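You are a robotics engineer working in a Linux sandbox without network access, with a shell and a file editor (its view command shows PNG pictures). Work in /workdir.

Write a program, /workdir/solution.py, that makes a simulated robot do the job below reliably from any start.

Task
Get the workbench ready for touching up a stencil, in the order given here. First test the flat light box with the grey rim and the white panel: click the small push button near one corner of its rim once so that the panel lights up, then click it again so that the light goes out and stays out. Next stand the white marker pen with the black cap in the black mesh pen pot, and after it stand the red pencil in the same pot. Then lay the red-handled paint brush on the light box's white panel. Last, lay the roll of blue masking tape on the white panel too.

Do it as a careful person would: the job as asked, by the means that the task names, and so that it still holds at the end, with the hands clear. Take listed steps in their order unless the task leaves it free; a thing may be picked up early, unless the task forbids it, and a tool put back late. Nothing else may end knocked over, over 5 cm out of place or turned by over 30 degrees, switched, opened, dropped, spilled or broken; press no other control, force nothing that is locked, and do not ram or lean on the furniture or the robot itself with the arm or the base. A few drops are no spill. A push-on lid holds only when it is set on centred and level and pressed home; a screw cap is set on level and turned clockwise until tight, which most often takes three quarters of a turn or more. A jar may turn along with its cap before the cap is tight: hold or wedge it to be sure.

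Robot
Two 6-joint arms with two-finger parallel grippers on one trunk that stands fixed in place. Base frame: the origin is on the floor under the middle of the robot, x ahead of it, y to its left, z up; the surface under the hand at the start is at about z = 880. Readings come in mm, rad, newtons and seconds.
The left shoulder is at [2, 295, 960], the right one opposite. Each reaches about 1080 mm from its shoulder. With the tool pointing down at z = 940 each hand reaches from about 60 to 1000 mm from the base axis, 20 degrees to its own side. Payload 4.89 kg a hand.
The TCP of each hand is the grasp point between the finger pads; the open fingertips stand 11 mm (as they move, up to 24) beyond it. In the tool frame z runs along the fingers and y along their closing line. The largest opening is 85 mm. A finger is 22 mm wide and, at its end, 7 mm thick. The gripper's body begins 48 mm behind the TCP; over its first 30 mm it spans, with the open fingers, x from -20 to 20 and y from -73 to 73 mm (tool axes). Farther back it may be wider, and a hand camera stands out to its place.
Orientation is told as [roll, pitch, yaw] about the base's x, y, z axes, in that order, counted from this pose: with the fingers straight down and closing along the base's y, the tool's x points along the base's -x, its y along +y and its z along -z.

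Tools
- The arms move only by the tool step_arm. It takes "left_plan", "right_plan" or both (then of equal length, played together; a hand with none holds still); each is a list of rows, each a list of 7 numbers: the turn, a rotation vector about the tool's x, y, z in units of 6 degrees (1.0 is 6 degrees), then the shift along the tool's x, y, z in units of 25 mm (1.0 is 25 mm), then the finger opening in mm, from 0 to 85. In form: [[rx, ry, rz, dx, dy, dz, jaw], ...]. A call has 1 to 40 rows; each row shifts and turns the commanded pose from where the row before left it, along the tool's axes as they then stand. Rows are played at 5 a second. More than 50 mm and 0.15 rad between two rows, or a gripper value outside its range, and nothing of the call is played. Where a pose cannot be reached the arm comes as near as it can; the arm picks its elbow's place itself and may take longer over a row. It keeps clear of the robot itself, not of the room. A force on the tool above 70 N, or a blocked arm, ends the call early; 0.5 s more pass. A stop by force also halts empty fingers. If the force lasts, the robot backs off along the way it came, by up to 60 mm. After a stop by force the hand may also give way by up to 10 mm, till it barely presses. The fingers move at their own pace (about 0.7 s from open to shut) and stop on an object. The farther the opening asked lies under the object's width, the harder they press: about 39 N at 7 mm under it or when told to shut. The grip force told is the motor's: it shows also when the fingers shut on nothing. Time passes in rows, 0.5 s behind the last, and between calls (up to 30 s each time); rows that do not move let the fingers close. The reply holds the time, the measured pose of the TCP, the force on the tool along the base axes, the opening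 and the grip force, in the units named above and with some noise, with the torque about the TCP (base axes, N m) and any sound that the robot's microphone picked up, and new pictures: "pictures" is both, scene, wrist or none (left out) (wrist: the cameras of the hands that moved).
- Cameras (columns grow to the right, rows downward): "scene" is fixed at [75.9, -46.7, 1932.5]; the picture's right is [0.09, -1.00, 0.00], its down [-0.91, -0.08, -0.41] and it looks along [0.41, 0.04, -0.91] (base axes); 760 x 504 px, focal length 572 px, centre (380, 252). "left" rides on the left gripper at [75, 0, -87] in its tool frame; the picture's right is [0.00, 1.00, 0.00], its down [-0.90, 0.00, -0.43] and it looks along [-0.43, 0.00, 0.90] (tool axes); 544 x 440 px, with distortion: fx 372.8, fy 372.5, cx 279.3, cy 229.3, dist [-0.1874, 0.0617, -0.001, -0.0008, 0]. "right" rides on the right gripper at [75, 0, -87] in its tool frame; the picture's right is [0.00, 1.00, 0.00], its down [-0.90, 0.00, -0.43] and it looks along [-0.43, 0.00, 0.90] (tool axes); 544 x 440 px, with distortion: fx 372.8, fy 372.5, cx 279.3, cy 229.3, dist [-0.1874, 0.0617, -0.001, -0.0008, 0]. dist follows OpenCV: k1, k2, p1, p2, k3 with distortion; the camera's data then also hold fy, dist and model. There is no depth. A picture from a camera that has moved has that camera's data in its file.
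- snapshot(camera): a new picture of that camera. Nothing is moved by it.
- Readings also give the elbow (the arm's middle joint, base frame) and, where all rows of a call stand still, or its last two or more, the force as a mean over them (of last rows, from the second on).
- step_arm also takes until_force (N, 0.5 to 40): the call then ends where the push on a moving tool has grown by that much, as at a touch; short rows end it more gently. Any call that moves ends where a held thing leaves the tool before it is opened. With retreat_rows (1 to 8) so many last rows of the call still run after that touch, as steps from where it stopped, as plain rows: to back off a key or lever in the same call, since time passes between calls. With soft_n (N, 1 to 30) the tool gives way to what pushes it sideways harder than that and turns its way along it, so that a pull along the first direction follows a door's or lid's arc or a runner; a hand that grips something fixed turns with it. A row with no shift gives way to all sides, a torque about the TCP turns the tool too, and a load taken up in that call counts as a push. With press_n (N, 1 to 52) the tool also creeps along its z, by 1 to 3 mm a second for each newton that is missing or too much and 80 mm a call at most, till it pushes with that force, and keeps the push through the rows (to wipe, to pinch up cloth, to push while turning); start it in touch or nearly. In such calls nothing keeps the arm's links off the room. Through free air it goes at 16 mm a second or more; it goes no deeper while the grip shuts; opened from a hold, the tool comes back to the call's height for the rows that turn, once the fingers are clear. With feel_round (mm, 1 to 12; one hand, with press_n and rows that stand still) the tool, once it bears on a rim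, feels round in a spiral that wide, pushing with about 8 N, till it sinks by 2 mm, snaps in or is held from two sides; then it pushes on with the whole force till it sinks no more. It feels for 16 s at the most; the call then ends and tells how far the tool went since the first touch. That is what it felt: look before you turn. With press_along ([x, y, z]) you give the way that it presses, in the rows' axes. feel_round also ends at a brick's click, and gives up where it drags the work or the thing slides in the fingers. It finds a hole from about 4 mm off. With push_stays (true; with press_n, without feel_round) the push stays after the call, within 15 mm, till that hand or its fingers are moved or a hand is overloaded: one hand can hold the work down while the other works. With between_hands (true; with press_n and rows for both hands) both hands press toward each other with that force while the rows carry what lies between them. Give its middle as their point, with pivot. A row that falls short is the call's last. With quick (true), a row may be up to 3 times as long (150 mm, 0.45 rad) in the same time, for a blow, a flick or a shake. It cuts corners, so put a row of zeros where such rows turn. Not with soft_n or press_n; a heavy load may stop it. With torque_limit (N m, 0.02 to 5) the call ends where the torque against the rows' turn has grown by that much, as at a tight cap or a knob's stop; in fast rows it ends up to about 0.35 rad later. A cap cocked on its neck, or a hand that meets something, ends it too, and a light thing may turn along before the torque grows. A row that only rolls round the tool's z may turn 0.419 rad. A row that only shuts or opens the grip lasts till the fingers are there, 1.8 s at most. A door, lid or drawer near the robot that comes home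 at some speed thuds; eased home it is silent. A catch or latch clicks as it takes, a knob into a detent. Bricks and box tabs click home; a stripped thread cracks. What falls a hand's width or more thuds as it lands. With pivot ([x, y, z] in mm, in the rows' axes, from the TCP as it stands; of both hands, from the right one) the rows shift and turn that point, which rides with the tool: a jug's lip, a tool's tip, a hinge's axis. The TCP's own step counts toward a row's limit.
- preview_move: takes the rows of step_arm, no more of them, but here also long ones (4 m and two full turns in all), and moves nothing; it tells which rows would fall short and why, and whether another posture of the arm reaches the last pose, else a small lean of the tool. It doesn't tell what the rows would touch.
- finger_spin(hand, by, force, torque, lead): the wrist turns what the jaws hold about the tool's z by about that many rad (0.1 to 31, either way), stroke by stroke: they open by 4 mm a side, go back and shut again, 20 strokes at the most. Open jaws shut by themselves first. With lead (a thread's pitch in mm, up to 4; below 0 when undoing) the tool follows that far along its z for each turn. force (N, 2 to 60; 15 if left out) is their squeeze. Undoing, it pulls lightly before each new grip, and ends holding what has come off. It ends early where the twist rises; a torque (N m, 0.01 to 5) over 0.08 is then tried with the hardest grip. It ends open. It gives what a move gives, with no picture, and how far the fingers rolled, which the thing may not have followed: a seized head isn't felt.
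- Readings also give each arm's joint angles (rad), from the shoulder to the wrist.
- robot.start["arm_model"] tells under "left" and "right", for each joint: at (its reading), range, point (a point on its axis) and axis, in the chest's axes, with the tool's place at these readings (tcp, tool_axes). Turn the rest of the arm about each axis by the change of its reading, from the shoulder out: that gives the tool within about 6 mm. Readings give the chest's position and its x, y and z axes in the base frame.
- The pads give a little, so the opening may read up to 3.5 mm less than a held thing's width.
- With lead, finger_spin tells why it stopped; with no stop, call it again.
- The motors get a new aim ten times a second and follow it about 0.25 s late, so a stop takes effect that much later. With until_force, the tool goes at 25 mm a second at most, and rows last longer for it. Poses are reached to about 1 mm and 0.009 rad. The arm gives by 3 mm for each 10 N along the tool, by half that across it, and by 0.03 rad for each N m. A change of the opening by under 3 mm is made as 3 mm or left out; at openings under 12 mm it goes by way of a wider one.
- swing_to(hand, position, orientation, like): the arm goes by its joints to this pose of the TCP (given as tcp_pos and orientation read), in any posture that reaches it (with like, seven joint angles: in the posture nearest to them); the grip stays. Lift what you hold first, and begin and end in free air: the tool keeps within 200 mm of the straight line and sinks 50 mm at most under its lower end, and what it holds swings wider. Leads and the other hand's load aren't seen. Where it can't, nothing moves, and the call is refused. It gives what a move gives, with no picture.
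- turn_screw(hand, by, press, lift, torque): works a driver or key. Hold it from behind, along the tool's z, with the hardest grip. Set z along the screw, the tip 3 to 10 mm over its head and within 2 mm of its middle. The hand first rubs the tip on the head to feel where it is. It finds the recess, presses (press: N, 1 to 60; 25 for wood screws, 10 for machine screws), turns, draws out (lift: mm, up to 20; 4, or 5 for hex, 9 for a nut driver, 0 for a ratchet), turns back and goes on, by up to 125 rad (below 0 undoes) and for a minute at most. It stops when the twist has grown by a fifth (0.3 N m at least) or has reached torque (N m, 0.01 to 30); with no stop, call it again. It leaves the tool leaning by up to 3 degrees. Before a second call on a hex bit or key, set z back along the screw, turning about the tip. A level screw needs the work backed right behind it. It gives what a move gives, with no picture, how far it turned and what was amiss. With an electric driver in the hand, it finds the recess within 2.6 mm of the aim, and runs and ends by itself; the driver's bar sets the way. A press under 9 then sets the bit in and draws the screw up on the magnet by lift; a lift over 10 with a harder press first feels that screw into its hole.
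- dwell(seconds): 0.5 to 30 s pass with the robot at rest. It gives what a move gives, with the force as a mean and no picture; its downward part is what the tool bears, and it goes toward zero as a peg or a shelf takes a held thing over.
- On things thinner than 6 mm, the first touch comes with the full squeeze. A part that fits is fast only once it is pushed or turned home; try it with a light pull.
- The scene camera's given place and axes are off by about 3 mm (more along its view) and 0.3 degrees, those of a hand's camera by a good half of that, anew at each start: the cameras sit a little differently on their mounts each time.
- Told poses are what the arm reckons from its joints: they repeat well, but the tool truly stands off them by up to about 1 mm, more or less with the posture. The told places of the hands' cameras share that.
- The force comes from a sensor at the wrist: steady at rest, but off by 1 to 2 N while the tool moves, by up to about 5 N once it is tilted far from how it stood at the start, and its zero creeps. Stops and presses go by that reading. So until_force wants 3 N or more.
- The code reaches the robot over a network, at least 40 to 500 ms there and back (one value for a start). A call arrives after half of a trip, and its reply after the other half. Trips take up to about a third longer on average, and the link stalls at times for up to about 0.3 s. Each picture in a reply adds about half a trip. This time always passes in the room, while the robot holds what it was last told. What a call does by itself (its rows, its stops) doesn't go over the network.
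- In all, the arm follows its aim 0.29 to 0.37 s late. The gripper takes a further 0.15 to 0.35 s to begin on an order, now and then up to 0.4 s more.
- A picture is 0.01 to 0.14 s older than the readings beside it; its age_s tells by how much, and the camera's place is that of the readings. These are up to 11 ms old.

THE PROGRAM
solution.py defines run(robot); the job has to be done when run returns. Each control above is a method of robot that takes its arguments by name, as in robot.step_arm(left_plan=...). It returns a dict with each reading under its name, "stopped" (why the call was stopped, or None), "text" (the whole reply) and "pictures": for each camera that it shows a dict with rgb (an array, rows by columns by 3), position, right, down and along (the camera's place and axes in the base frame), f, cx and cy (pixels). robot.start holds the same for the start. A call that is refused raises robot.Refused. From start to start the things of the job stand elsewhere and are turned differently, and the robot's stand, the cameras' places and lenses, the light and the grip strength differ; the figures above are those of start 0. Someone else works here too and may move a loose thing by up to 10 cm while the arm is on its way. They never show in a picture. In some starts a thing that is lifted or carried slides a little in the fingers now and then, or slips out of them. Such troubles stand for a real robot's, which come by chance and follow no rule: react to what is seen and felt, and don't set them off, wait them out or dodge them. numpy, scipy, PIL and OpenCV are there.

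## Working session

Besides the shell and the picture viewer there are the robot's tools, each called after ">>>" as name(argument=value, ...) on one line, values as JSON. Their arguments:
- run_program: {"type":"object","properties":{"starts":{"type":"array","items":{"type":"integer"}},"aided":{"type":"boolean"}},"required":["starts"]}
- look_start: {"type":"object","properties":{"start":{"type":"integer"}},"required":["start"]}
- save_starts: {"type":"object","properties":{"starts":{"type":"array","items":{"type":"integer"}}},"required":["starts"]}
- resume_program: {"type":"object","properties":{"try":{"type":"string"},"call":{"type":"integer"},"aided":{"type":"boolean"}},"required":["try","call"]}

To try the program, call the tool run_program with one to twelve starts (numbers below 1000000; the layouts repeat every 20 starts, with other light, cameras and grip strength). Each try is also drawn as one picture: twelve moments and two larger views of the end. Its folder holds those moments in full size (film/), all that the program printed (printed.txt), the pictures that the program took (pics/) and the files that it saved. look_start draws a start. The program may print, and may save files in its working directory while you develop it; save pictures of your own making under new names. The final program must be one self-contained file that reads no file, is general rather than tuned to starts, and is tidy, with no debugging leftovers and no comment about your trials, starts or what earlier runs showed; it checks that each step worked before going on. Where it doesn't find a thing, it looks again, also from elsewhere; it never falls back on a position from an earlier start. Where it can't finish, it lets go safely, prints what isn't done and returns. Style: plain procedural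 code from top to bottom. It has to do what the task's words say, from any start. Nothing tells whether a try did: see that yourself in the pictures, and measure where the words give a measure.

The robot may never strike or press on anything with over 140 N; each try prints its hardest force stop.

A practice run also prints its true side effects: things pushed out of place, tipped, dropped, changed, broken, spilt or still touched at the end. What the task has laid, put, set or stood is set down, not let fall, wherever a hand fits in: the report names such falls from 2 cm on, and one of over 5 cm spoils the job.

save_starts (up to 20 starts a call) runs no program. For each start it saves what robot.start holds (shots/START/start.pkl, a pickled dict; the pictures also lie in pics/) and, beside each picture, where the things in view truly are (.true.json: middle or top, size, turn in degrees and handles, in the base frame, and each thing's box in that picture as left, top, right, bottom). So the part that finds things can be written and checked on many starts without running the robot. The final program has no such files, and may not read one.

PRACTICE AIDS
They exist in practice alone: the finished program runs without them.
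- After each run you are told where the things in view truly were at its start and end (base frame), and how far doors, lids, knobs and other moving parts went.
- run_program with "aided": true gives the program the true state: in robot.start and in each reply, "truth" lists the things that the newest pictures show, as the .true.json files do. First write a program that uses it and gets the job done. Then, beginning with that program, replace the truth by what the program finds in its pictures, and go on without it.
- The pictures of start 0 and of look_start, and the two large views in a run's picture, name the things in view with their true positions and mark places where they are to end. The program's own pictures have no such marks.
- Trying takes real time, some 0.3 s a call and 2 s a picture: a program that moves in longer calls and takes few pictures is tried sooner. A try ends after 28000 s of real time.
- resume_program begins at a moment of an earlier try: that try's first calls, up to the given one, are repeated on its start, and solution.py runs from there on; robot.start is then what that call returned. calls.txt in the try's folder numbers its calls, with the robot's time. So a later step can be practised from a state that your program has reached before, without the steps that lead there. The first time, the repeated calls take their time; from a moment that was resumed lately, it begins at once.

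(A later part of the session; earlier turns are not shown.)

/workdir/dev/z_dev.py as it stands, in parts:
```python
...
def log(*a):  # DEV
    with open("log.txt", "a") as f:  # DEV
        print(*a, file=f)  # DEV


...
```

>>> run_program(starts=[1,18], aided=true)

```text
start 1: the program ran to its end; ended at 274 s after 120 calls; force stops 0; side effects: none; picture: runs/007_start1/film.png
truly, at the start (base frame, mm): light box power button middle [820.0, -45.0, 902.0], slid to -0.0 (shut 0.0, open 2.0); black marker middle [448.0, -95.0, 888.0], turned 90.0 degrees; pen pot middle [430.0, 10.0, 929.0], turned 90.0 degrees; pencil middle [461.0, -283.0, 884.0], turned 111.0 degrees; paint brush middle [340.0, -150.0, 888.0], turned 90.0 degrees; light box top top [671.0, -210.0, 902.0], turned 90.0 degrees; masking tape middle [324.0, 108.0, 906.0], turned 73.0 degrees; iron heat dial middle [590.0, 135.0, 967.0], turned to 0.0 degrees (shut 0.0, open 270.0); marker cap middle [498.0, -95.0, 888.0], turned 90.0 degrees; light box middle [680.0, -210.0, 891.0], turned 90.0 degrees; iron middle [605.0, 135.0, 964.0], turned 180.0 degrees; ceramic iron rest middle [605.0, 135.0, 884.0], turned 90.0 degrees; mixing cup middle [395.0, 350.0, 928.0], turned 90.0 degrees; iron cord middle [620.0, 195.0, 901.0]
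truly, at the end (base frame, mm): light box power button middle [820.0, -45.0, 902.0], slid to -0.0 (shut 0.0, open 2.0); black marker middle [444.0, 19.0, 945.0], turned 29.0 degrees; pen pot middle [430.0, 10.0, 929.0], turned 90.0 degrees; pencil middle [433.0, 26.0, 956.0], turned 74.0 degrees; paint brush middle [623.0, -255.0, 910.0], turned 90.0 degrees; light box top top [671.0, -210.0, 902.0], turned 90.0 degrees; masking tape middle [721.0, -113.0, 914.0], turned 44.0 degrees; mixing cup middle [395.0, 350.0, 928.0], turned 90.0 degrees; stirring stick middle [320.0, 350.0, 882.0], turned 90.0 degrees; kitchen scale tare button middle [339.0, 475.0, 899.0], slid to -0.0 (shut 0.0, open 2.0); heat gun middle [656.0, 406.0, 911.0], turned 90.0 degrees; kitchen scale middle [425.0, 530.0, 889.0], turned -90.0 degrees; heat gun switch middle [659.0, 344.0, 932.0], slid to -0.0 (shut 0.0, open 12.0); iron heat dial middle [582.0, 134.0, 967.0], turned to 0.0 degrees (shut 0.0, open 270.0); iron cord middle [614.0, 181.0, 908.0]; iron middle [597.0, 135.0, 964.0], turned -180.0 degrees
truly, parts that move: light box power button slides from 0 (shut) to 2 (open) mm: -0 at the start, -0 to 2 on the way, -0 at the end; iron heat dial turns from 0 (shut) to 270 (open) degrees: 0 at the start, 0 to 0 on the way, 0 at the end; heat gun switch slides from 0 (shut) to 12 (open) mm: -0 at the start, -0 to -0 on the way, -0 at the end; kitchen scale tare button slides from 0 (shut) to 2 (open) mm: -0 at the start, -0 to -0 on the way, -0 at the end
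All steps are done.

start 18: the program ran to its end; ended at 278 s after 124 calls; force stops 0; side effects: none; picture: runs/007_start18/film.png
truly, at the start (base frame, mm): light box power button middle [720.0, 55.0, 902.0], slid to -0.0 (shut 0.0, open 2.0); black marker middle [348.0, 5.0, 888.0], turned 90.0 degrees; pen pot middle [291.0, 72.0, 929.0], turned -87.0 degrees; pencil middle [358.0, -144.0, 884.0], turned 89.0 degrees; paint brush middle [233.0, -220.0, 888.0], turned -89.0 degrees; light box top top [571.0, -110.0, 902.0], turned 90.0 degrees; masking tape middle [224.0, 208.0, 906.0], turned 73.0 degrees; iron heat dial middle [490.0, 235.0, 967.0], turned to 0.0 degrees (shut 0.0, open 270.0); iron middle [505.0, 235.0, 964.0], turned 180.0 degrees; ceramic iron rest middle [505.0, 235.0, 884.0], turned 90.0 degrees; iron cord middle [520.0, 295.0, 901.0]; marker cap middle [398.0, 5.0, 888.0], turned 90.0 degrees; funnel middle [675.0, 210.0, 1492.0], turned -90.0 degrees; iron plug middle [788.0, 210.0, 1060.0], turned -90.0 degrees; light box middle [580.0, -110.0, 891.0], turned 90.0 degrees; heat gun switch middle [559.0, 444.0, 932.0], slid to -0.0 (shut 0.0, open 12.0)
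truly, at the end (base frame, mm): light box power button middle [720.0, 55.0, 902.0], slid to -0.0 (shut 0.0, open 2.0); black marker middle [307.0, 74.0, 945.0], turned 16.0 degrees; pen pot middle [291.0, 72.0, 929.0], turned -86.0 degrees; pencil middle [305.0, 85.0, 957.0], turned -176.0 degrees; paint brush middle [524.0, -151.0, 910.0], turned -90.0 degrees; light box top top [571.0, -110.0, 902.0], turned 90.0 degrees; masking tape middle [618.0, -12.0, 914.0], turned 87.0 degrees; iron heat dial middle [477.0, 230.0, 967.0], turned to 0.0 degrees (shut 0.0, open 270.0); iron cord middle [497.0, 276.0, 907.0]; iron middle [492.0, 231.0, 964.0], turned -177.0 degrees; heat gun switch middle [559.0, 444.0, 932.0], slid to -0.0 (shut 0.0, open 12.0); mixing cup middle [295.0, 450.0, 928.0], turned 90.0 degrees; heat gun middle [556.0, 506.0, 911.0], turned 90.0 degrees; ceramic iron rest middle [505.0, 235.0, 884.0], turned 90.0 degrees; marker cap middle [324.0, 74.0, 993.0], turned 16.0 degrees; spare black shirt panel middle [479.0, -535.0, 880.0], its own corners [[743.0, -736.0, 880.0], [748.0, -338.0, 880.0], [214.0, -363.0, 880.0], [214.0, -700.0, 880.0]], 100% lying open
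truly, parts that move: light box power button slides from 0 (shut) to 2 (open) mm: -0 at the start, -0 to 1.5 on the way, -0 at the end; iron heat dial turns from 0 (shut) to 270 (open) degrees: 0 at the start, 0 to 0 on the way, 0 at the end; heat gun switch slides from 0 (shut) to 12 (open) mm: -0 at the start, -0 to -0 on the way, -0 at the end
All steps are done.
```

```bash
cd /workdir && cat > dev/lg.sh <<'E'
#!/bin/bash
# lg.sh run from_pattern to_pattern
sed -n "/$2/,/$3/p" /workdir/runs/$1/log.txt | grep -v 'see scene' | sed 's/\.0\b//g; s/  */ /g; s/, /,/g' | cut -c1-${4:-150}
E
chmod +x dev/lg.sh; dev/lg.sh 007_start18 'STEP tape' 'STEP final'; echo; dev/lg.sh 007_start1 'STEP tape' 'STEP final' | grep -v 'see\|PIC'
```

```text
STEP tape
 route right 13 26.8 [60,89] 1130
 t222 r [ 420.5 -344.8 1130.3] err [0.5 0.2 0.3] F [-0.2,0.3,-0.7] jaw 73.1 0.1 
PIC 31 scene
grasp tape left [225.4 255.6 914.4] [-0. -0. -1.] [-1. 0. 0.] 38
 route left 7 8.4 [44,92] 1114
 t227 l [ 225.7 256.3 1014.5] err [0.3 0.7 0.1] F [0.2,0.1,0.1] jaw 38.4 0 
PIC 32 left
 see left tape (1,0.9) ([223,209,907],[0.03,-0.24,0.97]) ERR [-1. 1. 1.] tilt 14/14
grasp tape left [210.7 160.6 912.4] [-0.03 0.24 -0.97] [-0.96 0.26 0.1 ] 38
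 route left 4 24.8 [63,45] 1013
 t229 l [ 213.4 135.4 1009.6] err [-0.7 -1.3 0.2] F [-0.1,-0.6,0.1] jaw 38.4 0.1 
PIC 33 left
 see left tape (1,0.95) ([223,208,907],[0.03,-0.26,0.96]) ERR [-1. -0. 1.] tilt 14/15
grasp tape left [210.9 159.8 911.2] [-0.03 0.26 -0.96] [-0.96 0.26 0.1 ] 38
 t230 l [ 214.4 133.6 1008. ] err [0.4 0.2 0.4] F [0.3,-0.5,0.1] jaw 38.4 0 
 t235 l [211.1 158.6 918. ] err [-0.1 0.9 -1. ] F [0,-1,0.4] jaw 38.4 0.1 
PIC 34 left
 see left tape low (1,0.55) ([223,208,907],[0.02,-0.24,0.97]) ERR [-1. 0. 1.] tilt 14/14
 t237 l [210.9 159.8 911.1] err [-0. 0. -0.1] F [0.2,-1.1,0.3] jaw 38.4 0 
 t239 l [210.7 159.5 911.1] err [-0.2 -0.3 0. ] F [-1.8,-1.7,1.5] jaw 19.7 27 
 t241 l [209.6 160.2 940.4] err [-1.1 0.7 -0.7] F [-4.3,4,-1.4] jaw 19.7 26.7 
PIC 35 left
SPY lifted tape (array([ 0.1,-1.6,-0.9]),16)
 route left 35 3.3 [32,35] 1030
 t251 l [615.9 -64.4 968.1] err [-2.4 -7.7 2.3] F [-0.3,0.1,-0.6] jaw 19 26.7 
 t252 l [618.1 -57.6 966.4] err [-0.2 -0.9 0.6] F [-0.3,-0.3,-0.8] jaw 19 26.5 
PIC 36 left
SPY over box tape (array([ 0.3,-1.8,1.3]),3)
 t256 l [618.5 -57.2 932.3] err [ 0.2 -0.5 11.5] F [0,-0.2,-0.4] jaw 19 26.7 stopped in row 20 (left hand): the force on the tool changed by as much a
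 t258 l [618.5 -57.2 932.7] err [0. 0. 0.4] F [-0.3,0.1,0.1] jaw 19 27.3 
laid at 1.9
 t260 l [618.6 -57.2 932.7] err [0.1 0. 0. ] F [-0.1,0.1,0.2] jaw 41.5 0 
 t262 l [ 618.1 -57.1 1032.9] err [-0.8 0.4 0.2] F [0.1,-0.3,-0.4] jaw 41.5 0.1 
PIC 37 left
 see left tape (1,0.95) ([617,-11,915],[-0.01,-0,1]) ERR [-1. 1. 1.] tilt 0/1
STEP final

STEP tape
 route right 13 37.8 [59,104] 1130
 t213 r [ 419.9 -345.6 1129.6] err [-0.1 -0.6 -0.4] F [0.8,0,0] jaw 73.3 0 
grasp tape left [327.9 156.2 914.4] [-0. -0. -1.] [-1. 0. 0.] 38
 route left 7 59.7 [104,80] 1114
 t218 l [ 327.8 156.1 1013.9] err [-0.1 -0.1 -0.5] F [1.1,-0.7,0.2] jaw 38 0 
grasp tape left [323.9 56.9 908.4] [-0.03 0.25 -0.97] [-1. 0. 0.03] 38
 route left 4 30.2 [65,50] 1012
 t221 l [ 327. 32.3 1006. ] err [ 0.3 -0.1 0.7] F [-1,1.3,-0.3] jaw 38 0 
grasp tape left [324.7 57.8 907.6] [-0.02 0.24 -0.97] [-1. 0. 0.02] 38
 t223 l [ 327.6 34.3 1004.3] err [ 0.9 0. -0.5] F [-0.3,0,0] jaw 38 0.1 
 t228 l [325.6 56. 916. ] err [0.7 0. 0.6] F [0,0.6,-0.2] jaw 38 0 
 t230 l [325. 57.2 908.1] err [ 0.3 -0.6 0.5] F [0.2,0.2,0.7] jaw 38 0 
 t233 l [324.9 57.5 907.9] err [-0.1 0.3 -0.2] F [-0.9,0.5,-0.4] jaw 17.2 30 
 t235 l [323.8 57.4 938.3] err [-1.1 -0.1 0.4] F [-4.4,-1.6,-0.9] jaw 16.8 29.7 
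SPY lifted tape (array([ 0.3,-0.8,-2.2]),14)
 route left 30 7.3 [30,35] 1028
 t244 l [ 696.5 -152. 966.3] err [ 0.1 -0.5 -0.4] F [0.9,-0.3,-0.3] jaw 16.4 30 
SPY over box tape (array([ 0.1,-0.9,3.5]),0)
 t249 l [ 697.3 -152.9 935. ] err [ 0.9 -1.4 13.3] F [0.4,-0.2,0.2] jaw 16.4 29.8 stopped in row 20 (left hand): the force on the tool changed by as m
 t251 l [ 697.2 -152.9 935. ] err [-0.1 0. 0. ] F [0.4,-0.5,-0.3] jaw 16.4 30.3 
laid at 3.3
 t253 l [ 697. -152.1 934.9] err [-0.2 0.8 -0.1] F [0.1,-0.5,-0.4] jaw 38.9 0.1 
 t256 l [ 697.2 -152.7 1035.1] err [ 0.5 -0.5 0.2] F [0.5,0,-0.5] jaw 38.9 0 
STEP final
```

View /workdir/runs/007_start18/film.png

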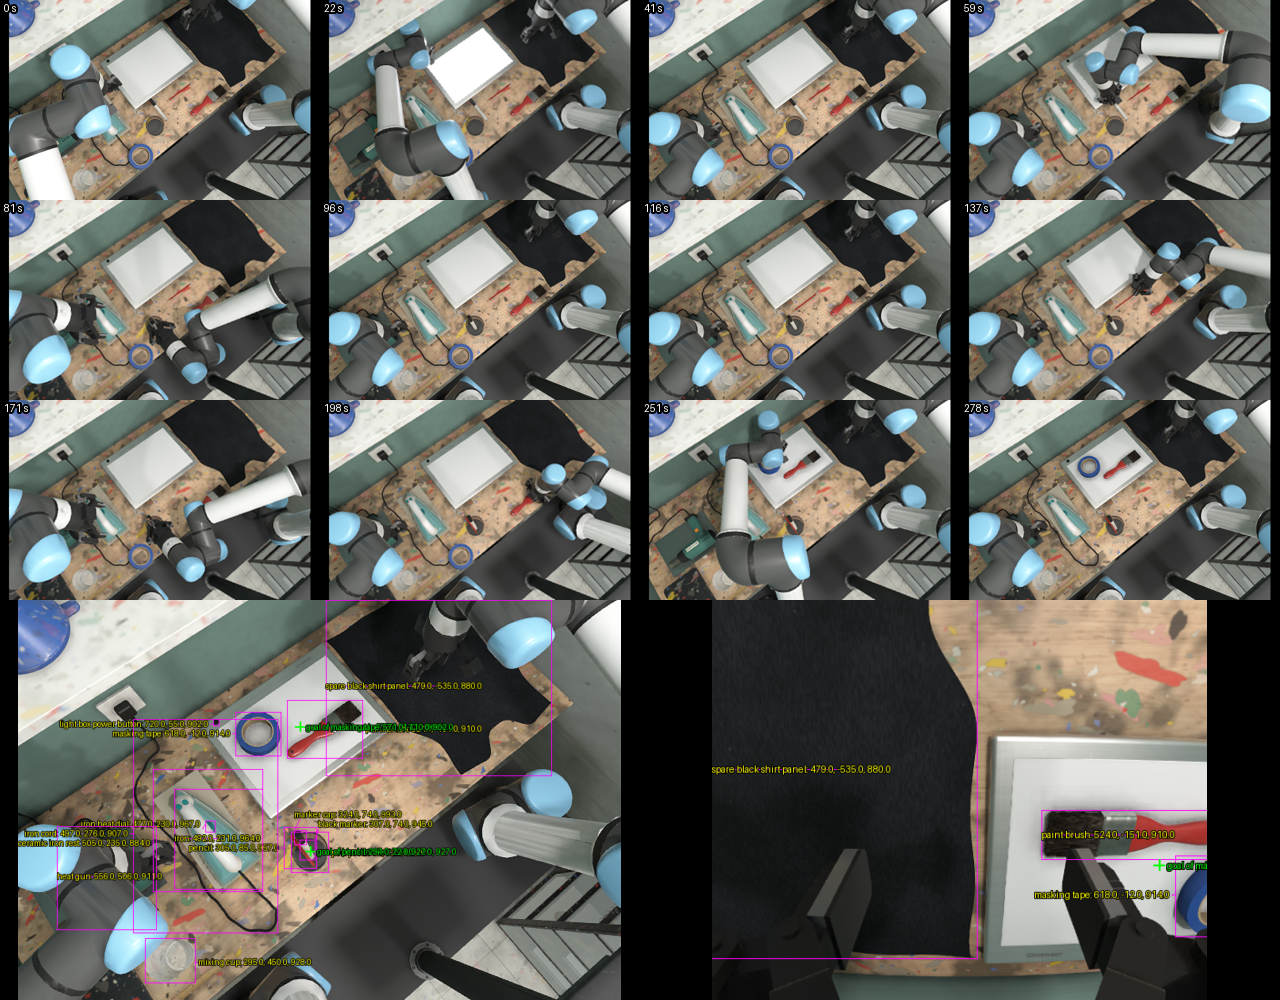

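```bash
cd /workdir && wc -l dev/*.py && cat dev/a_motion.py
```

```text
   404 dev/a_motion.py
   322 dev/a_motion_v1.py
   562 dev/aided_v1.py
    32 dev/b_truth.py
   250 dev/b_vision.py
    55 dev/base0.py
   559 dev/c_job.py
    29 dev/data.py
    20 dev/mont.py
     9 dev/ov.py
    15 dev/pk.py
     8 dev/rep.py
    12 dev/sheet.py
    27 dev/shelf.py
    32 dev/t_held.py
    46 dev/t_plan.py
    32 dev/t_vis.py
    22 dev/v_base.py
    28 dev/x_tape.py
    42 dev/z_dev.py
  2506 total
"""Gets the workbench ready: tests the light box, stands the marker and the pencil in
the pen pot, and lays the brush and the masking tape on the light box's panel."""
from functools import lru_cache

import cv2
import numpy as np
from scipy.spatial.distance import cdist
from scipy.spatial.transform import Rotation

# All lengths are in mm, in the base frame unless said otherwise.
UP = np.array([0.0, 0.0, 1.0])
DOWN = np.diag([-1.0, 1.0, -1.0])
SIDE = {"left": 1, "right": -1}
JOINT_LOW = np.array([-2.9, -1.55, 0.2, -1.05, 0.4, -2.95])
JOINT_HIGH = np.array([2.9, 1.85, 2.72, 4.6, 2.74, 2.95])
UPPER_ARM, FOREARM, WRIST_SIDE, WRIST_LINK, HAND_LENGTH = 425.0, 392.0, 134.0, 100.0, 242.0
# A hand's camera in the tool frame, and the way in which it looks past the fingers.
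CAMERA, CAMERA_RAY = np.array([75.0, 0.0, -87.0]), np.array([-0.31, 0.0, 0.95])

BENCH = 880.0
SHELF_UNDERSIDE = BENCH + 510
WORK_AREA = (np.array([150.0, -520.0]), np.array([850.0, 480.0]))
# Rectangles in the light box's own axes: half sizes, and how far their middles lie along its x.
BOX = (np.array([160.0, 210.0]), 0.0)
PANEL = (np.array([126.0, 185.0]), -9.0)
BENCH_TOP = (np.array([310.0, 700.0]), -95.0)
BOX_TOP = BENCH + 22
BUTTON = np.array([140.0, 165.0, 2.0])
POT_RADIUS, POT_FLOOR, POT_RIM = 40.0, BENCH + 6, BENCH + 98
TAPE_OUTER, TAPE_CORE, TAPE_INNER, TAPE_WIDTH = 56.0, 41.0, 38.0, 25.0
# Length, width and height of the long things as they lie.
SIZE = {"marker": (132.0, 17.0, 17.0), "pencil": (172.0, 7.6, 7.6), "brush": (220.0, 51.0, 17.0)}
PENS = ("marker", "pencil")
THINGS = ("box", "iron", "pot", "marker", "pencil", "brush", "tape")

WOOD = np.array([182.0, 155.0, 127.0])
RED, BLUE, DARK, BLACK, PALE, TEAL, BRIGHT = range(7)
# For each thing: the colour at its middle, the height of that middle, the search's
# step and angles, and the least contrast along its outline that counts as found.
SEARCH = {"box": (None, 22.0, 14.0, range(-40, 41, 5), 0.5),
          "button": (DARK, 24.0, 3.0, [0], 0.55),
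          "iron": (None, 20.0, 12.0, range(0, 360, 10), 0.45),
          "pot": (None, 0.0, 4.0, [0], 0.62),
          "tape": (None, 18.0, 5.0, [0], 0.5),
          "marker": (PALE, 8.5, 5.0, range(0, 360, 6), 0.62),
          "pencil": (RED, 3.8, 3.0, range(0, 360, 3), 0.42),
          "brush": (RED, 8.5, 7.0, range(0, 360, 6), 0.55)}
WALLS = {"box": 18.0, "pot": 96.0, "tape": TAPE_WIDTH}

# The robot, its last reply, the jaws' orders, what each hand holds and how far the job is.
state = {}
# The things as last seen, each as (middle, unit direction).
seen = {}


# ---------------------------------------------------------------- geometry

def unit(v):
    return np.asarray(v, float) / np.linalg.norm(v)


def heading(angle):
    return np.array([np.cos(angle), np.sin(angle), 0.0])


def turn(vector):
    return cv2.Rodrigues(np.array(vector, float))[0]


def flat_axes(direction):
    """Axes of a lying thing: along it, across it, up."""
    along = heading(np.arctan2(direction[1], direction[0]))
    return np.column_stack([along, np.cross(UP, along), UP])


def tool_axes(camera_side, fingers):
    """Tool axes with z along `fingers` and x as near to `camera_side` as can be."""
    z = unit(fingers)
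    y = unit(np.cross(z, camera_side))
    return np.column_stack([np.cross(y, z), y, z])


def leaning(azimuth, tilt):
    """Tool axes with the fingers leaning toward `azimuth` and the camera on the other side."""
    return turn(azimuth * UP) @ turn([0, -tilt, 0]) @ DOWN


def angle_between(a, b):
    return np.arccos(np.clip((np.trace(a.T @ b) - 1) / 2, -1, 1))


def within(points, rectangle, margin=0.0):
    """Which points lie in a rectangle that goes with the light box, grown by `margin`."""
    (middle, direction), (half, shift) = seen["box"], rectangle
    return (np.abs(((points - middle) @ flat_axes(direction))[..., :2] - [shift, 0]) < half + margin).all(axis=-1)


def ground(points):
    return np.where(within(points, BOX), BOX_TOP, BENCH) if "box" in seen else BENCH


def grid(low, high, step):
    """Level points from low to high, as rows by columns by 3."""
    xs, ys = np.arange(low[0], high[0], step), np.arange(low[1], high[1], step)
    return np.stack(np.meshgrid(xs, ys, [0.0]), axis=-1)[:, :, 0]


def fingertip(opening):
    """How far the fingertips stand beyond the TCP."""
    return float(np.interp(opening, [20, 30, 45, 60, 85], [23.9, 23.4, 21.6, 18.7, 10.8]))


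def chain(a, b, radius, count):
    """Spheres (x, y, z, radius) in a row from a to b."""
    return np.column_stack([np.linspace(a, b, count), np.full(count, float(radius))])


def placed(spheres, p, R):
    return np.column_stack([spheres[:, :3] @ R.T + p, spheres[:, 3]])


# ---------------------------------------------------------------- the arm's shape

def solve_arm(hand, p, R):
    """Joint angles and the links as spheres (inner links, wrist), or None if out of reach."""
    side = SIDE[hand]
    base = np.array([60.0, 420.0 * side, 960.0])
    z = R[:, 2]
    wrist3 = p - HAND_LENGTH * z
    reach = wrist3 - base
    radius = np.hypot(reach[0], reach[1])
    if radius < WRIST_SIDE + 40:
        return None
    pan = np.arctan2(reach[1], reach[0]) + side * np.arcsin(WRIST_SIDE / radius)
    ahead, inward = heading(pan), -side * heading(pan + np.pi / 2)
    link = unit(np.cross(z, -side * inward))
    wrist2 = wrist3 - WRIST_LINK * link
    out, high = (wrist2 - base) @ ahead, wrist2[2] - base[2]
    cosine = (out ** 2 + high ** 2 - UPPER_ARM ** 2 - FOREARM ** 2) / (2 * UPPER_ARM * FOREARM)
    if abs(cosine) > 1:
        return None
    bend = np.arccos(cosine)
    lift = np.arctan2(out, high) - np.arctan2(FOREARM * np.sin(bend), UPPER_ARM + FOREARM * cosine)
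    joints = np.array([-side * pan, lift, bend,
                       lift + bend + np.pi / 2 - np.arctan2(link @ ahead, link[2]),
                       np.arccos(np.clip(z @ inward, -1, 1)),
                       side * np.arctan2(np.cross(link, R[:, 0]) @ z, -link @ R[:, 0])])
    elbow = base + UPPER_ARM * (np.sin(lift) * ahead + np.cos(lift) * UP)
    wrist1 = wrist2 - WRIST_SIDE * inward
    inner = np.vstack([chain(base, base + 165 * inward, 62, 4),
                       chain(base + 138 * inward, elbow + 138 * inward, 50, 9),
                       chain(elbow - 10 * inward, elbow + 160 * inward, 62, 4),
                       chain(elbow, wrist1, 42, 10)])
    wrist = np.vstack([chain(wrist1 - 25 * inward, wrist2, 44, 5),
                       chain(wrist2 - 25 * link, wrist3, 44, 4),
                       chain(wrist3 - 25 * z, wrist3 + 95 * z, 44, 4)])
    return joints, inner, wrist


@lru_cache
def gripper_shape(opening):
    """The gripper as spheres in the tool frame: (finger pads, the rest with the camera)."""
    half, tip = opening / 2, fingertip(opening)
    pads, rest = [], [chain([0, -20, -70], [0, 20, -70], 23, 3), chain([0, 0, -108], [0, 0, -140], 40, 2),
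                      chain([75, 0, -97], [80, 0, -105], 22, 2), chain([40, 0, -125], [65, 0, -115], 12, 3)]
    for s in (-1, 1):
        knuckle, hinge = [s * (half + 27), tip - 52], [s * (53 + 0.14 * opening), -64 - 0.25 * opening]
        for x in (-7, 7):
            pads.append(chain([x, s * (half + 4), tip - 4], [x, s * (half + 4), tip - 36], 4.5, 5))
            rest.append(chain([x, s * (half + 10), tip - 40], [x, *knuckle], 8, 3))
            rest.append(chain([x, *knuckle], [x, *hinge], 8, 5))
            rest.append(chain([1.6 * x, s * (half + 8), tip - 50], [1.6 * x, s * 14, -70], 9, 3))
        rest.append(chain([0, *hinge], [0, s * 30, -86], 13, 3))
    return np.vstack(pads), np.vstack(rest)


def hand_pose(hand):
    now = state["now"]
    R = Rotation.from_euler("xyz", now[hand + "_orientation"]).as_matrix() @ DOWN
    return np.array(now[hand + "_tcp_pos"], float), R


def other(hand):
    return "left" if hand == "right" else "right"


def whole_arm(hand):
    """All spheres of an arm as it stands."""
    p, R = hand_pose(hand)
    arm = solve_arm(hand, p, R)
    gripper = placed(np.vstack(gripper_shape(round(state["now"][hand + "_opening"]))), p, R)
    return np.vstack([gripper, *arm[1:]]) if arm else gripper


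# ---------------------------------------------------------------- clearance

def ring(middle, axis, radius, thickness):
    first = unit(np.cross([0.0, 1.0, 0.01], axis))
    angles = np.radians(np.arange(0, 360, 12))[:, None]
    points = middle + radius * (np.cos(angles) * first + np.sin(angles) * np.cross(axis, first))
    return np.column_stack([points, np.full(len(points), thickness)])


def body(name, middle, direction):
    """A small thing as spheres."""
    if name == "tape":
        return ring(middle, direction, TAPE_OUTER - 11, TAPE_WIDTH / 2)
    length, width, height = SIZE[name]
    if name in PENS:
        return chain(middle - direction * (length - width) / 2, middle + direction * (length - width) / 2, width / 2, 18)
    strips = [chain([a, side, 0], [b, side, 0], height / 2, 8)
              for a, b, sides in ((-104, -8, (-6, 6)), (8, 102, (-17, 0, 17))) for side in sides]
    return placed(np.vstack(strips), middle, flat_axes(direction))


def surroundings(hand, opening, skip=(), loaded=False):
    """What a hand has to keep clear of, and its own shape.

    Large things are upright prisms with round corners: x, y, direction, half sizes, corner radius, foot, top.
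    """
    shapes = {"box": (*BOX[0], 0, 0, BOX_TOP), "pot": (0, 0, POT_RADIUS, 0, POT_RIM),
              "iron": (125, 33, 30, 0, BENCH + 165)}
    # The shelf reaches out over the light box's middle; the wall is just behind the box.
    box_x = seen["box"][0][0] if "box" in seen else 580.0
    prisms = [[box_x + 475, 0, 1, 0, 500, 2000, 0, SHELF_UNDERSIDE, 3000], [box_x + 705, 0, 1, 0, 500, 2000, 0, 0, 3000]]
    spheres = [np.array([[0.0, 0.0, 0.0, 0.0]])]
    for name, (middle, direction) in seen.items():
        if name == "pot":
            spheres.append(ring(np.array([*middle[:2], POT_RIM - 3]), UP, POT_RADIUS - 1, 3.0))
        if name in shapes and name not in skip:
            prisms.append([*middle[:2], *direction[:2], *shapes[name]])
        elif name not in skip:
            spheres.append(body(name, middle, direction))
    pads, rest = gripper_shape(round(opening))
    if loaded:
        rest = np.vstack([rest, state["held"][hand]["shape"]])
    return {"hand": hand, "prisms": np.array(prisms, float), "spheres": np.vstack(spheres),
            "far arm": whole_arm(other(hand)), "pads": pads, "rest": rest}


def gap_to(spheres, prisms):
    x, y, c, s, half_a, half_b, corner, foot, top = prisms.T
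    dx, dy, z = spheres[:, :1] - x, spheres[:, 1:2] - y, spheres[:, 2:3]
    a, b = np.abs(dx * c + dy * s) - half_a, np.abs(dy * c - dx * s) - half_b
    aside = np.hypot(np.maximum(a, 0), np.maximum(b, 0)) + np.minimum(np.maximum(a, b), 0) - corner
    above = np.maximum(foot - z, z - top)
    gap = np.hypot(np.maximum(aside, 0), np.maximum(above, 0)) + np.minimum(np.maximum(aside, above), 0)
    return (gap - spheres[:, 3:]).min()


def gap_between(a, b):
    return (cdist(a[:, :3], b[:, :3]) - a[:, 3:] - b[:, 3]).min()


def gaps(room, poses):
    """Yields the least gap to the room and the robot at each pose; -inf where it is out of reach."""
    last = None
    for p, R in poses:
        arm = solve_arm(room["hand"], p, R)
        if (arm is None or (arm[0] < JOINT_LOW).any() or (arm[0] > JOINT_HIGH).any()
                or last is not None and np.abs(arm[0] - last).max() > 1.0):
            yield -np.inf
            return
        last, inner, wrist = arm
        rest = placed(room["rest"], p, R)
        outer = np.vstack([rest, wrist])
        whole = np.vstack([placed(room["pads"], p, R), outer, inner])
        yield min(gap_to(whole, room["prisms"]), gap_between(whole, room["spheres"]),
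                  (outer[:, 2] - outer[:, 3]).min() - BENCH, gap_between(whole, room["far arm"]) - 20,
                  gap_between(rest, inner) - 10, gap_between(wrist, inner[:13]) - 10)


def clearance(room, poses):
    return min(gaps(room, poses))


# ---------------------------------------------------------------- moving

def lean_and_spin(hand, p, R):
    """The tool's lean from upright and its spin, counted the way the last joint can turn."""
    axis = np.cross(-UP, R[:, 2])
    lean = axis * np.arctan2(np.linalg.norm(axis), -R[2, 2]) / max(np.linalg.norm(axis), 1e-9)
    upright = turn(-lean) @ R @ DOWN
    spin = np.arctan2(upright[1, 0], upright[0, 0])
    arm = solve_arm(hand, p, R)
    if arm:
        spin += 2 * np.pi * np.round((SIDE[hand] * (arm[0][5] - arm[0][0]) - spin) / (2 * np.pi))
    return lean, spin


def line(hand, start, goal, step=35.0):
    """Poses from start (left out) to goal, at most `step` apart."""
    (p0, _), (p1, _) = start, goal
    (lean0, spin0), (lean1, spin1) = lean_and_spin(hand, *start), lean_and_spin(hand, *goal)
    angle = np.linalg.norm(lean1 - lean0) + abs(spin1 - spin0)
    count = int(np.ceil(max(np.linalg.norm(p1 - p0) / step, angle / 0.13, 1)))
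    return [(p0 + t * (p1 - p0), turn(lean0 + t * (lean1 - lean0)) @ turn((spin0 + t * (spin1 - spin0)) * UP) @ DOWN)
            for t in np.arange(1, count + 1) / count]


def play(hand, poses, **options):
    """Plays the poses; returns why the robot stopped early, or None."""
    p, R = hand_pose(hand)
    rows = []
    for next_p, next_R in poses:
        rotation = Rotation.from_matrix(R.T @ next_R).as_rotvec(degrees=True) / 6
        rows.append([*rotation.tolist(), *(R.T @ (next_p - p) / 25).tolist(), float(state["jaw"][hand])])
        p, R = next_p, next_R
    for first in range(0, len(rows), 40):
        state["now"] = state["robot"].step_arm(**{hand + "_plan": rows[first:first + 40]}, **options)
        trace(hand, poses[min(first + 40, len(poses)) - 1])  # DEV
        if state["now"]["stopped"]:
            return state["now"]["stopped"]
    return None


def move(hand, p, R, step=35.0, **options):
    return play(hand, line(hand, hand_pose(hand), (p, R), step), **options)


def shift(hand, by, step=35.0, **options):
    p, R = hand_pose(hand)
    return move(hand, p + by, R, step, **options)


def set_jaw(hand, opening):
    state["jaw"][hand] = opening
    play(hand, [hand_pose(hand)] * 5)


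def is_at(hand, p, R, distance, angle):
    at, axes = hand_pose(hand)
    return np.linalg.norm(at - p) < distance and angle_between(axes, R) < angle


def spin_needed(hand, p, R):
    return abs(lean_and_spin(hand, p, R)[1] - lean_and_spin(hand, *hand_pose(hand))[1])


def ways(hand, start, goal):
    """Lists of stops from start to goal, the short and low ones first."""
    (p0, R0), (p1, R1) = start, goal
    between = line(hand, start, goal)
    halfway = between[(len(between) - 1) // 2][1]
    found = [[]]
    for height in {max(p0[2], p1[2]), *(min(p0[2], p1[2]) + np.array([0, 45, 90, 140, 200, 280]))}:
        over0, over1 = ((np.array([*p[:2], max(p[2], height)]), R) for p, R in (start, goal))
        found += [[over0, over1], [over0], [over1]]
        for via in grid((260, -300), (600, 420), 80).reshape(-1, 3) + height * UP:
            found += [[over0, (via, halfway), over1], [(via, halfway), over1], [over0, (via, R0), (via, R1), over1]]

    def effort(stops):
        points = np.array([p for p, _ in stops])
        return np.linalg.norm(np.diff(points, axis=0), axis=1).sum() + 2 * points[:, 2].max() + 10 * len(stops)

    return sorted(([start, *way, goal] for way in found), key=effort)


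def route(room, start, goal, step):
    """The first way that keeps well clear, else the clearest: its poses, or None if each would touch."""
    hand = room["hand"]
    ends = [(pose[0], clearance(room, [pose])) for pose in (start, goal)]
    touching = min(2.0, ends[0][1] - 1.5)
    if ends[1][1] < touching or ends[1][1] == -np.inf:
        return None
    best, best_spare = None, -np.inf
    for stops in ways(hand, start, goal):
        if any(clearance(room, [stop]) < touching for stop in stops[1:-1]):
            continue
        poses = [pose for a, b in zip(stops, stops[1:]) for pose in line(hand, a, b, step)]
        spare = np.inf
        for (p, _), gap in zip(poses, gaps(room, poses)):
            wanted = min(22.0, *(end_gap - 3 + 0.1 * np.linalg.norm(p - end) for end, end_gap in ends))
            spare = min(spare, gap - wanted) if gap >= touching and gap > -np.inf else -np.inf
            if spare <= best_spare:
                break
        else:
            best, best_spare = poses, spare + 2
            if spare >= 0:
                break
    log("   route", hand, best and len(best), round(best_spare, 1), [round(e[1]) if e[1] > -999 else None for e in ends], best and round(max(p[2] for p, _ in best)))  # DEV
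    return best


def travel(hand, p, R, skip=()):
    """Goes to a pose by a clear way; tells whether the hand got there."""
    loaded = state["held"][hand] is not None
    opening = state["now"][hand + "_opening"]
    room = surroundings(hand, opening if loaded else max(opening, state["jaw"][hand]), skip, loaded)
    poses = route(room, hand_pose(hand), (p, R), 25.0 if loaded else 35.0)
    if not poses or play(hand, poses):
        return False
    if 2 < np.linalg.norm(hand_pose(hand)[0] - p) < 20 and move(hand, p, R):
        return False
    return is_at(hand, p, R, 6, 0.06)


def park(hand):
    """Takes a hand off to its own side, out of the scene camera's way."""
    for x, y, z in ((420.0, 345.0, 1130.0), (420.0, 345.0, 1200.0)):
        p = np.array([x, y * SIDE[hand], z])
        if is_at(hand, p, DOWN, 10, 0.1) or travel(hand, p, DOWN):
            return True
    return False
```

```bash
cd /workdir && cat dev/b_vision.py
```

```text
# ---------------------------------------------------------------- pictures

def ramp(value, low, high):
    return np.clip((value - low) / (high - low), 0, 1)


def project(picture, points):
    """Columns, rows and depths at which points show in a picture."""
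    axes = np.float32([picture["right"], picture["down"], picture["along"]])
    x, y, depth = axes @ np.float32(points - np.float32(picture["position"])).reshape(-1, 3).T
    x, y = np.clip(x / np.maximum(depth, 1e-3), -3, 3), np.clip(y / np.maximum(depth, 1e-3), -3, 3)
    if "dist" in picture:
        k1, k2, p1, p2, k3 = map(float, picture["dist"])
        r2 = x * x + y * y
        radial = 1 + r2 * (k1 + r2 * (k2 + r2 * k3))
        x, y = x * radial + 2 * p1 * x * y + p2 * (r2 + 2 * x * x), y * radial + 2 * p2 * x * y + p1 * (r2 + 2 * y * y)
    column = float(picture["cx"]) + float(picture["f"]) * x
    row = float(picture["cy"]) + float(picture.get("fy", picture["f"])) * y
    return [value.reshape(points.shape[:-1]) for value in (column, row, depth)]


def balance(camera, picture, rgb, hidden):
    """Gains for red, green and blue that give the bench's wood its usual colour."""
    points = grid(*WORK_AREA, 6.0).reshape(-1, 3) + BENCH * UP
    if "box" in seen:
        points = points[within(points, BENCH_TOP) & ~within(points, BOX, 15)]
    else:
        points = points[np.abs(points[:, 0] - 330) < 90]
    column, row, _ = project(picture, points)
    pixels = np.int32(np.clip(row, 0, len(rgb) - 1)), np.int32(np.clip(column, 0, rgb.shape[1] - 1))
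    colours = rgb[pixels][hidden[pixels] == 0]
    r, g, b = np.log(colours + 8).T
    wood = colours[(colours[:, 0] > 70) & (np.abs(r - g - 0.15) < 0.25) & (np.abs(g - b - 0.22) < 0.17)]
    if len(wood) < 150:
        return state["tint"][camera]
    gains = WOOD / np.median(wood, axis=0)
    state["tint"][camera] = gains / gains.mean()
    return state["tint"][camera] * np.clip(gains.mean(), 0.8, 1.5)


def with_colours(camera, picture):
    """Adds "colours": a map from 0 to 1 for each colour, NaN where the robot is in the way."""
    rgb = cv2.GaussianBlur(np.float32(picture["rgb"]), (0, 0), 0.7)
    hidden = np.ones(rgb.shape[:2], np.uint8)
    hidden[2:-2, 2:-2] = 0
    spheres = np.vstack([whole_arm(hand) for hand in SIDE])
    for column, row, depth, radius in zip(*project(picture, spheres[:, :3]), spheres[:, 3]):
        if depth > 1.5 * radius:
            cv2.circle(hidden, (int(column), int(row)), int(picture["f"] * radius / depth + 2), 1, -1)
    rgb = rgb * np.float32(balance(camera, picture, rgb, hidden))
    r, g, b = np.log(rgb + 8).transpose(2, 0, 1)
    level = rgb.max(axis=2)
    maps = np.float32([ramp(r - g, 0.25, 0.6) * ramp(g - b, 0.6, 0.4),
                       ramp(b - g, 0.1, 0.3) * ramp(b - r, 0.2, 0.45),
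                       ramp(level, 150, 80),
                       ramp(level, 100, 55),
                       ramp(np.abs(r - b), 0.3, 0.14) * ramp(np.abs(r - g), 0.3, 0.18) * ramp(level, 70, 110),
                       ramp(g - r, 0.1, 0.2) * ramp(b - g, 0.1, 0.03) * ramp(level, 70, 110),
                       level / 255])
    maps[:, hidden > 0] = np.nan
    return {**picture, "colours": maps}


def colour_at(view, colour, points):
    """How much of this colour shows at each point; NaN where the point can't be seen."""
    _, height, width = view["colours"].shape
    column, row, _ = project(view, points)
    row = np.float32(np.clip(row, 0, height - 2) + np.float32(colour * height))
    values = cv2.remap(view["colours"].reshape(-1, width), np.clip(column, 0, width - 2).reshape(len(points), -1),
                       row.reshape(len(points), -1), cv2.INTER_LINEAR)
    return values.reshape(column.shape)


# ---------------------------------------------------------------- outlines

def outline(name):
    """A thing's edges in its own axes, as rows of colour, then twice a point and its outward direction.

    A row counts only as far as both of its edges show, which tells a thin thing from a border.
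    """
    def edge(colour, point, outward):
        return [colour, *point, *outward, *point, *outward]

    def span(colour, a, b):
        way = unit(np.subtract(b, a))
        return [colour, *a, *-way, *b, *way]

    def across(colour, places, halves):
        return [span(colour, (a, -h, 0), (a, h, 0)) for a, h in zip(places, np.broadcast_to(halves, len(places)))]

    def lengthwise(colour, a, b, height):
        return [edge(colour, (a, 0, height), (-1, 0, 0)), edge(colour, (b, 0, height), (1, 0, 0))]

    circle = [heading(angle) for angle in np.radians(np.arange(0, 360, 18))]
    if name == "marker":
        rows = (across(PALE, np.linspace(-60, 20, 8), 8.5) + across(BLACK, np.linspace(31, 60, 6), 8.5)
                + lengthwise(PALE, -66, 26, 6) + lengthwise(BLACK, 26, 66, 6))
    elif name == "pencil":
        rows = (across(RED, np.linspace(-58, 70, 14), 3.8) + lengthwise(RED, -63, 75, 2)
                + across(PALE, [-70], 3.8) + lengthwise(PALE, -76, -63, 2))
    elif name == "brush":
        rows = (across(RED, [-100, -85, -70, -50, -30, -15, -5, 5], [13, 15, 14.5, 12, 10.5, 16, 20, 23])
                + across(BLACK, np.linspace(56, 104, 6), 26) + lengthwise(RED, -112, 13, 5)
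                + lengthwise(BLACK, 50, 110, 5))
    elif name == "tape":
        rows = [span(BLUE, TAPE_CORE * out + TAPE_WIDTH / 2 * UP, TAPE_OUTER * out + TAPE_WIDTH / 2 * UP) for out in circle]
    elif name == "pot":
        rim = (POT_RIM - BENCH) * UP
        rows = [span(DARK, rim - POT_RADIUS * out, rim + POT_RADIUS * out) for out in circle[:10]]
        rows += [edge(DARK, rim + POT_RADIUS * out, out) for out in circle]
    elif name == "button":
        rows = [span(DARK, -8 * out, 8 * out) for out in circle[:10]]
    elif name == "iron":
        rows = [edge(TEAL, (a, s * half, 0), unit((slope, s, 0))) for s in (-1, 1) for a, half, slope in
                ((-125, 55, 0), (-90, 55, 0), (-55, 53, 0.1), (-20, 49, 0.15), (15, 42, 0.2), (50, 34, 0.3),
                 (85, 22, 0.35), (120, 8, 0.4))] + [edge(TEAL, (-138, b, 0), (-1, 0, 0)) for b in (-40, -25, 25, 40)]
    else:
        (a, b), steps = BOX[0], np.linspace(-0.9, 0.9, 10)
        rows = [edge(PALE, (s * a, t * b, 0), (s, 0, 0)) for s in (-1, 1) for t in steps]
        rows += [edge(PALE, (t * a, s * b, 0), (0, s, 0)) for s in (-1, 1) for t in steps]
    rows = np.float32(rows)
    return rows[:, 0], rows[:, 1:].reshape(-1, 2, 2, 3)


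def contrasts(view, name, middles, directions, margin):
    """For each pose and each row of the outline: its colour just inside less that just outside."""
    colours, edges = OUTLINES[name]
    if name == "tape":
        first, third = np.cross([0, 1, 0], directions), directions
    else:
        first, third = directions, view["position"] - middles if name in PENS else UP
    second = np.cross(third, first)
    axes = np.stack([first, second, np.cross(first, second)], axis=1)
    axes = np.float32(axes / np.linalg.norm(axes, axis=2, keepdims=True))
    points, outward = ((edges[:, :, k].reshape(-1, 3) @ axes).reshape(len(axes), -1, 2, 3) for k in (0, 1))
    points += np.float32(middles)[:, None, None]
    inner = outer = points
    if name in WALLS:
        # Where a side wall faces the camera, the outline runs along the wall's foot.
        facing = ((np.float32(view["position"]) - points) * outward).sum(axis=3) > 0
        facing &= np.linalg.norm(edges[:, :, 0], axis=2) > TAPE_OUTER
        wall = axes[:, None, None, 2] * WALLS[name]
        outer = points - facing[..., None] * wall
        inner = points - wall - outward if name == "pot" else outer
    width = np.linalg.norm(edges[:, 0, 0] - edges[:, 1, 0], axis=1)
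    inset = np.float32(np.where(width > 0, np.minimum(margin, width / 2), margin))[:, None, None]
    steps = (colour_at(view, colours[:, None], inner - inset * outward)
             - colour_at(view, colours[:, None], outer + np.float32(margin) * outward))
    return steps.min(axis=2)


def scores(view, name, middles, directions, margin):
    batches = [contrasts(view, name, middles[k:k + 4000], directions[k:k + 4000], margin)
               for k in range(0, len(middles), 4000)]
    return np.nan_to_num(np.vstack(batches), nan=0.15).mean(axis=1)


def refine(view, name, middle, direction, shifts, turns):
    """Fits a pose that may vary along `shifts` and `turns`: (middle, direction, contrast, share in view)."""
    moves = np.array([[*s, 0, 0, 0] for s in shifts] + [[0, 0, 0, *t] for t in turns])
    pixel = np.linalg.norm(middle - view["position"]) / view["f"]
    random = np.random.default_rng(0)
    mean, spread = np.zeros(len(moves)), np.eye(len(moves))
    for margin in np.geomspace(4 + pixel, 0.6 + pixel, 12):
        tries = np.clip(random.multivariate_normal(mean, spread, 300), -4, 4)
        poses = np.hstack([middle, direction]) + tries @ moves
        best = tries[np.argsort(-scores(view, name, poses[:, :3], poses[:, 3:], margin))[:30]]
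        spread = 0.3 * spread + 0.7 * (best - mean).T @ (best - mean) / len(best)
        mean = best.mean(axis=0)
    middle, direction = middle + (mean @ moves)[:3], unit(direction + (mean @ moves)[3:])
    steps = contrasts(view, name, middle[None], direction[None], 2 + pixel)[0]
    shown = ~np.isnan(steps)
    return middle, direction, steps[shown].mean() if shown.any() else 0.0, shown.mean()


def best_fit(view, name, middles, directions, margin, freedom):
    """Refines the likeliest of these poses: (middle, direction, contrast) of the best."""
    merit = scores(view, name, middles, directions, margin)
    fits = []
    for _ in range(4):
        k = merit.argmax()
        fits.append(refine(view, name, middles[k], directions[k], *freedom(middles[k], directions[k])))
        merit[(np.linalg.norm(middles - middles[k], axis=1) < 25) & (directions @ directions[k] > 0.9)] = -1
    state["fits"] = fits  # DEV
    middle, direction, contrast, share = max(fits, key=lambda fit: (fit[2] - 0.15) * fit[3])
    state["fit"] = (round(float(contrast), 2), round(float(share), 2))  # DEV
    return middle, direction, contrast if share > 0.4 else 0.0


def find(view, name, near=None, reach=0.0):
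    """Searches a view for a resting thing, on all the bench or near a point: (middle, direction) or None."""
    colour, height, cell, angles, least = SEARCH[name]
    places = grid(*(WORK_AREA if near is None else (near[:2] - reach, near[:2] + reach)), cell)
    places[..., 2] = height + (BENCH if name in ("box", "button") else ground(places))
    if colour is None:
        places = places.reshape(-1, 3)
    else:
        shade = np.nan_to_num(colour_at(view, colour, places))
        places = places[shade - cv2.blur(shade, (15, 15)) > 0.2]
    state["fit"] = None  # DEV
    if not len(places):
        return None
    middles = np.repeat(places, len(angles), axis=0)
    directions = np.tile([UP] if name == "tape" else [heading(a) for a in np.radians(angles)], (len(places), 1))

    def freedom(middle, direction):
        ray = middle - view["position"]
        if name == "tape" and np.linalg.norm(ray) < 500:
            return [*cell * np.eye(3)[:2], 6 * unit(ray)], 0.12 * np.eye(3)[:2]
        along, across, _ = flat_axes(direction).T
        return [cell * along * (2 if name in PENS else 1), cell * across], [0.04 * across] if len(angles) > 1 else []

    middle, direction, contrast = best_fit(view, name, middles, directions, cell, freedom)
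    unmoved = name in seen and np.linalg.norm((middle - seen[name][0])[:2]) < 15
    return (middle, direction) if contrast > least * (0.7 if unmoved else 1) else None


def find_standing(view, name):
    """Searches a view for a pen that stands in the pot: (middle, direction) or None."""
    length, width, _ = SIZE[name]
    room = POT_RADIUS - 3 - width / 2
    places = [np.zeros(3)] + [share * room * heading(a) for share, count in ((0.5, 10), (1, 24))
                              for a in np.arange(count) * 2 * np.pi / count]
    feet = np.repeat(places, len(places), axis=0) + [*seen["pot"][0][:2], POT_FLOOR + width / 4]
    rising = np.tile(places, (len(places), 1)) + [*seen["pot"][0][:2], POT_RIM] - feet
    rising /= np.linalg.norm(rising, axis=1, keepdims=True)
    middles = feet + rising * length / 2
    middle, direction, contrast = best_fit(view, name, np.vstack([middles, middles]), np.vstack([rising, -rising]), 3.0,
                                           lambda *_: ([*2 * np.eye(3)[:2], UP], 0.03 * np.eye(3)[:2]))
    return (middle, direction) if contrast > 0.3 else None


def find_held(view, hand):
    """Fits a held pen, which may have slid or swung between the pads: (middle, direction) or None."""
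    p, R = hand_pose(hand)
    held = state["held"][hand]
    x, y, z = R.T
    pads = np.array([0.0, 0.0, 12.0])
    swings = [R @ turn([0, angle, 0]) for angle in np.radians(np.arange(-66, 67, 3))]
    slides = [a * x + b * z for a in range(-28, 29, 4) for b in range(-28, 29, 4)]
    middles = np.array([p + R @ pads + swing @ (held["middle"] - pads) + slide for swing in swings for slide in slides])
    directions = np.repeat([swing @ held["direction"] for swing in swings], len(slides), axis=0)
    middle, direction, contrast = best_fit(view, held["name"], middles, directions, 3.0,
                                           lambda _, direction: ([3 * x, 0.5 * y, 3 * z], [0.04 * np.cross(y, direction)]))
    return (middle, direction) if contrast > 0.4 else None


OUTLINES = {name: outline(name) for name in SEARCH}
```

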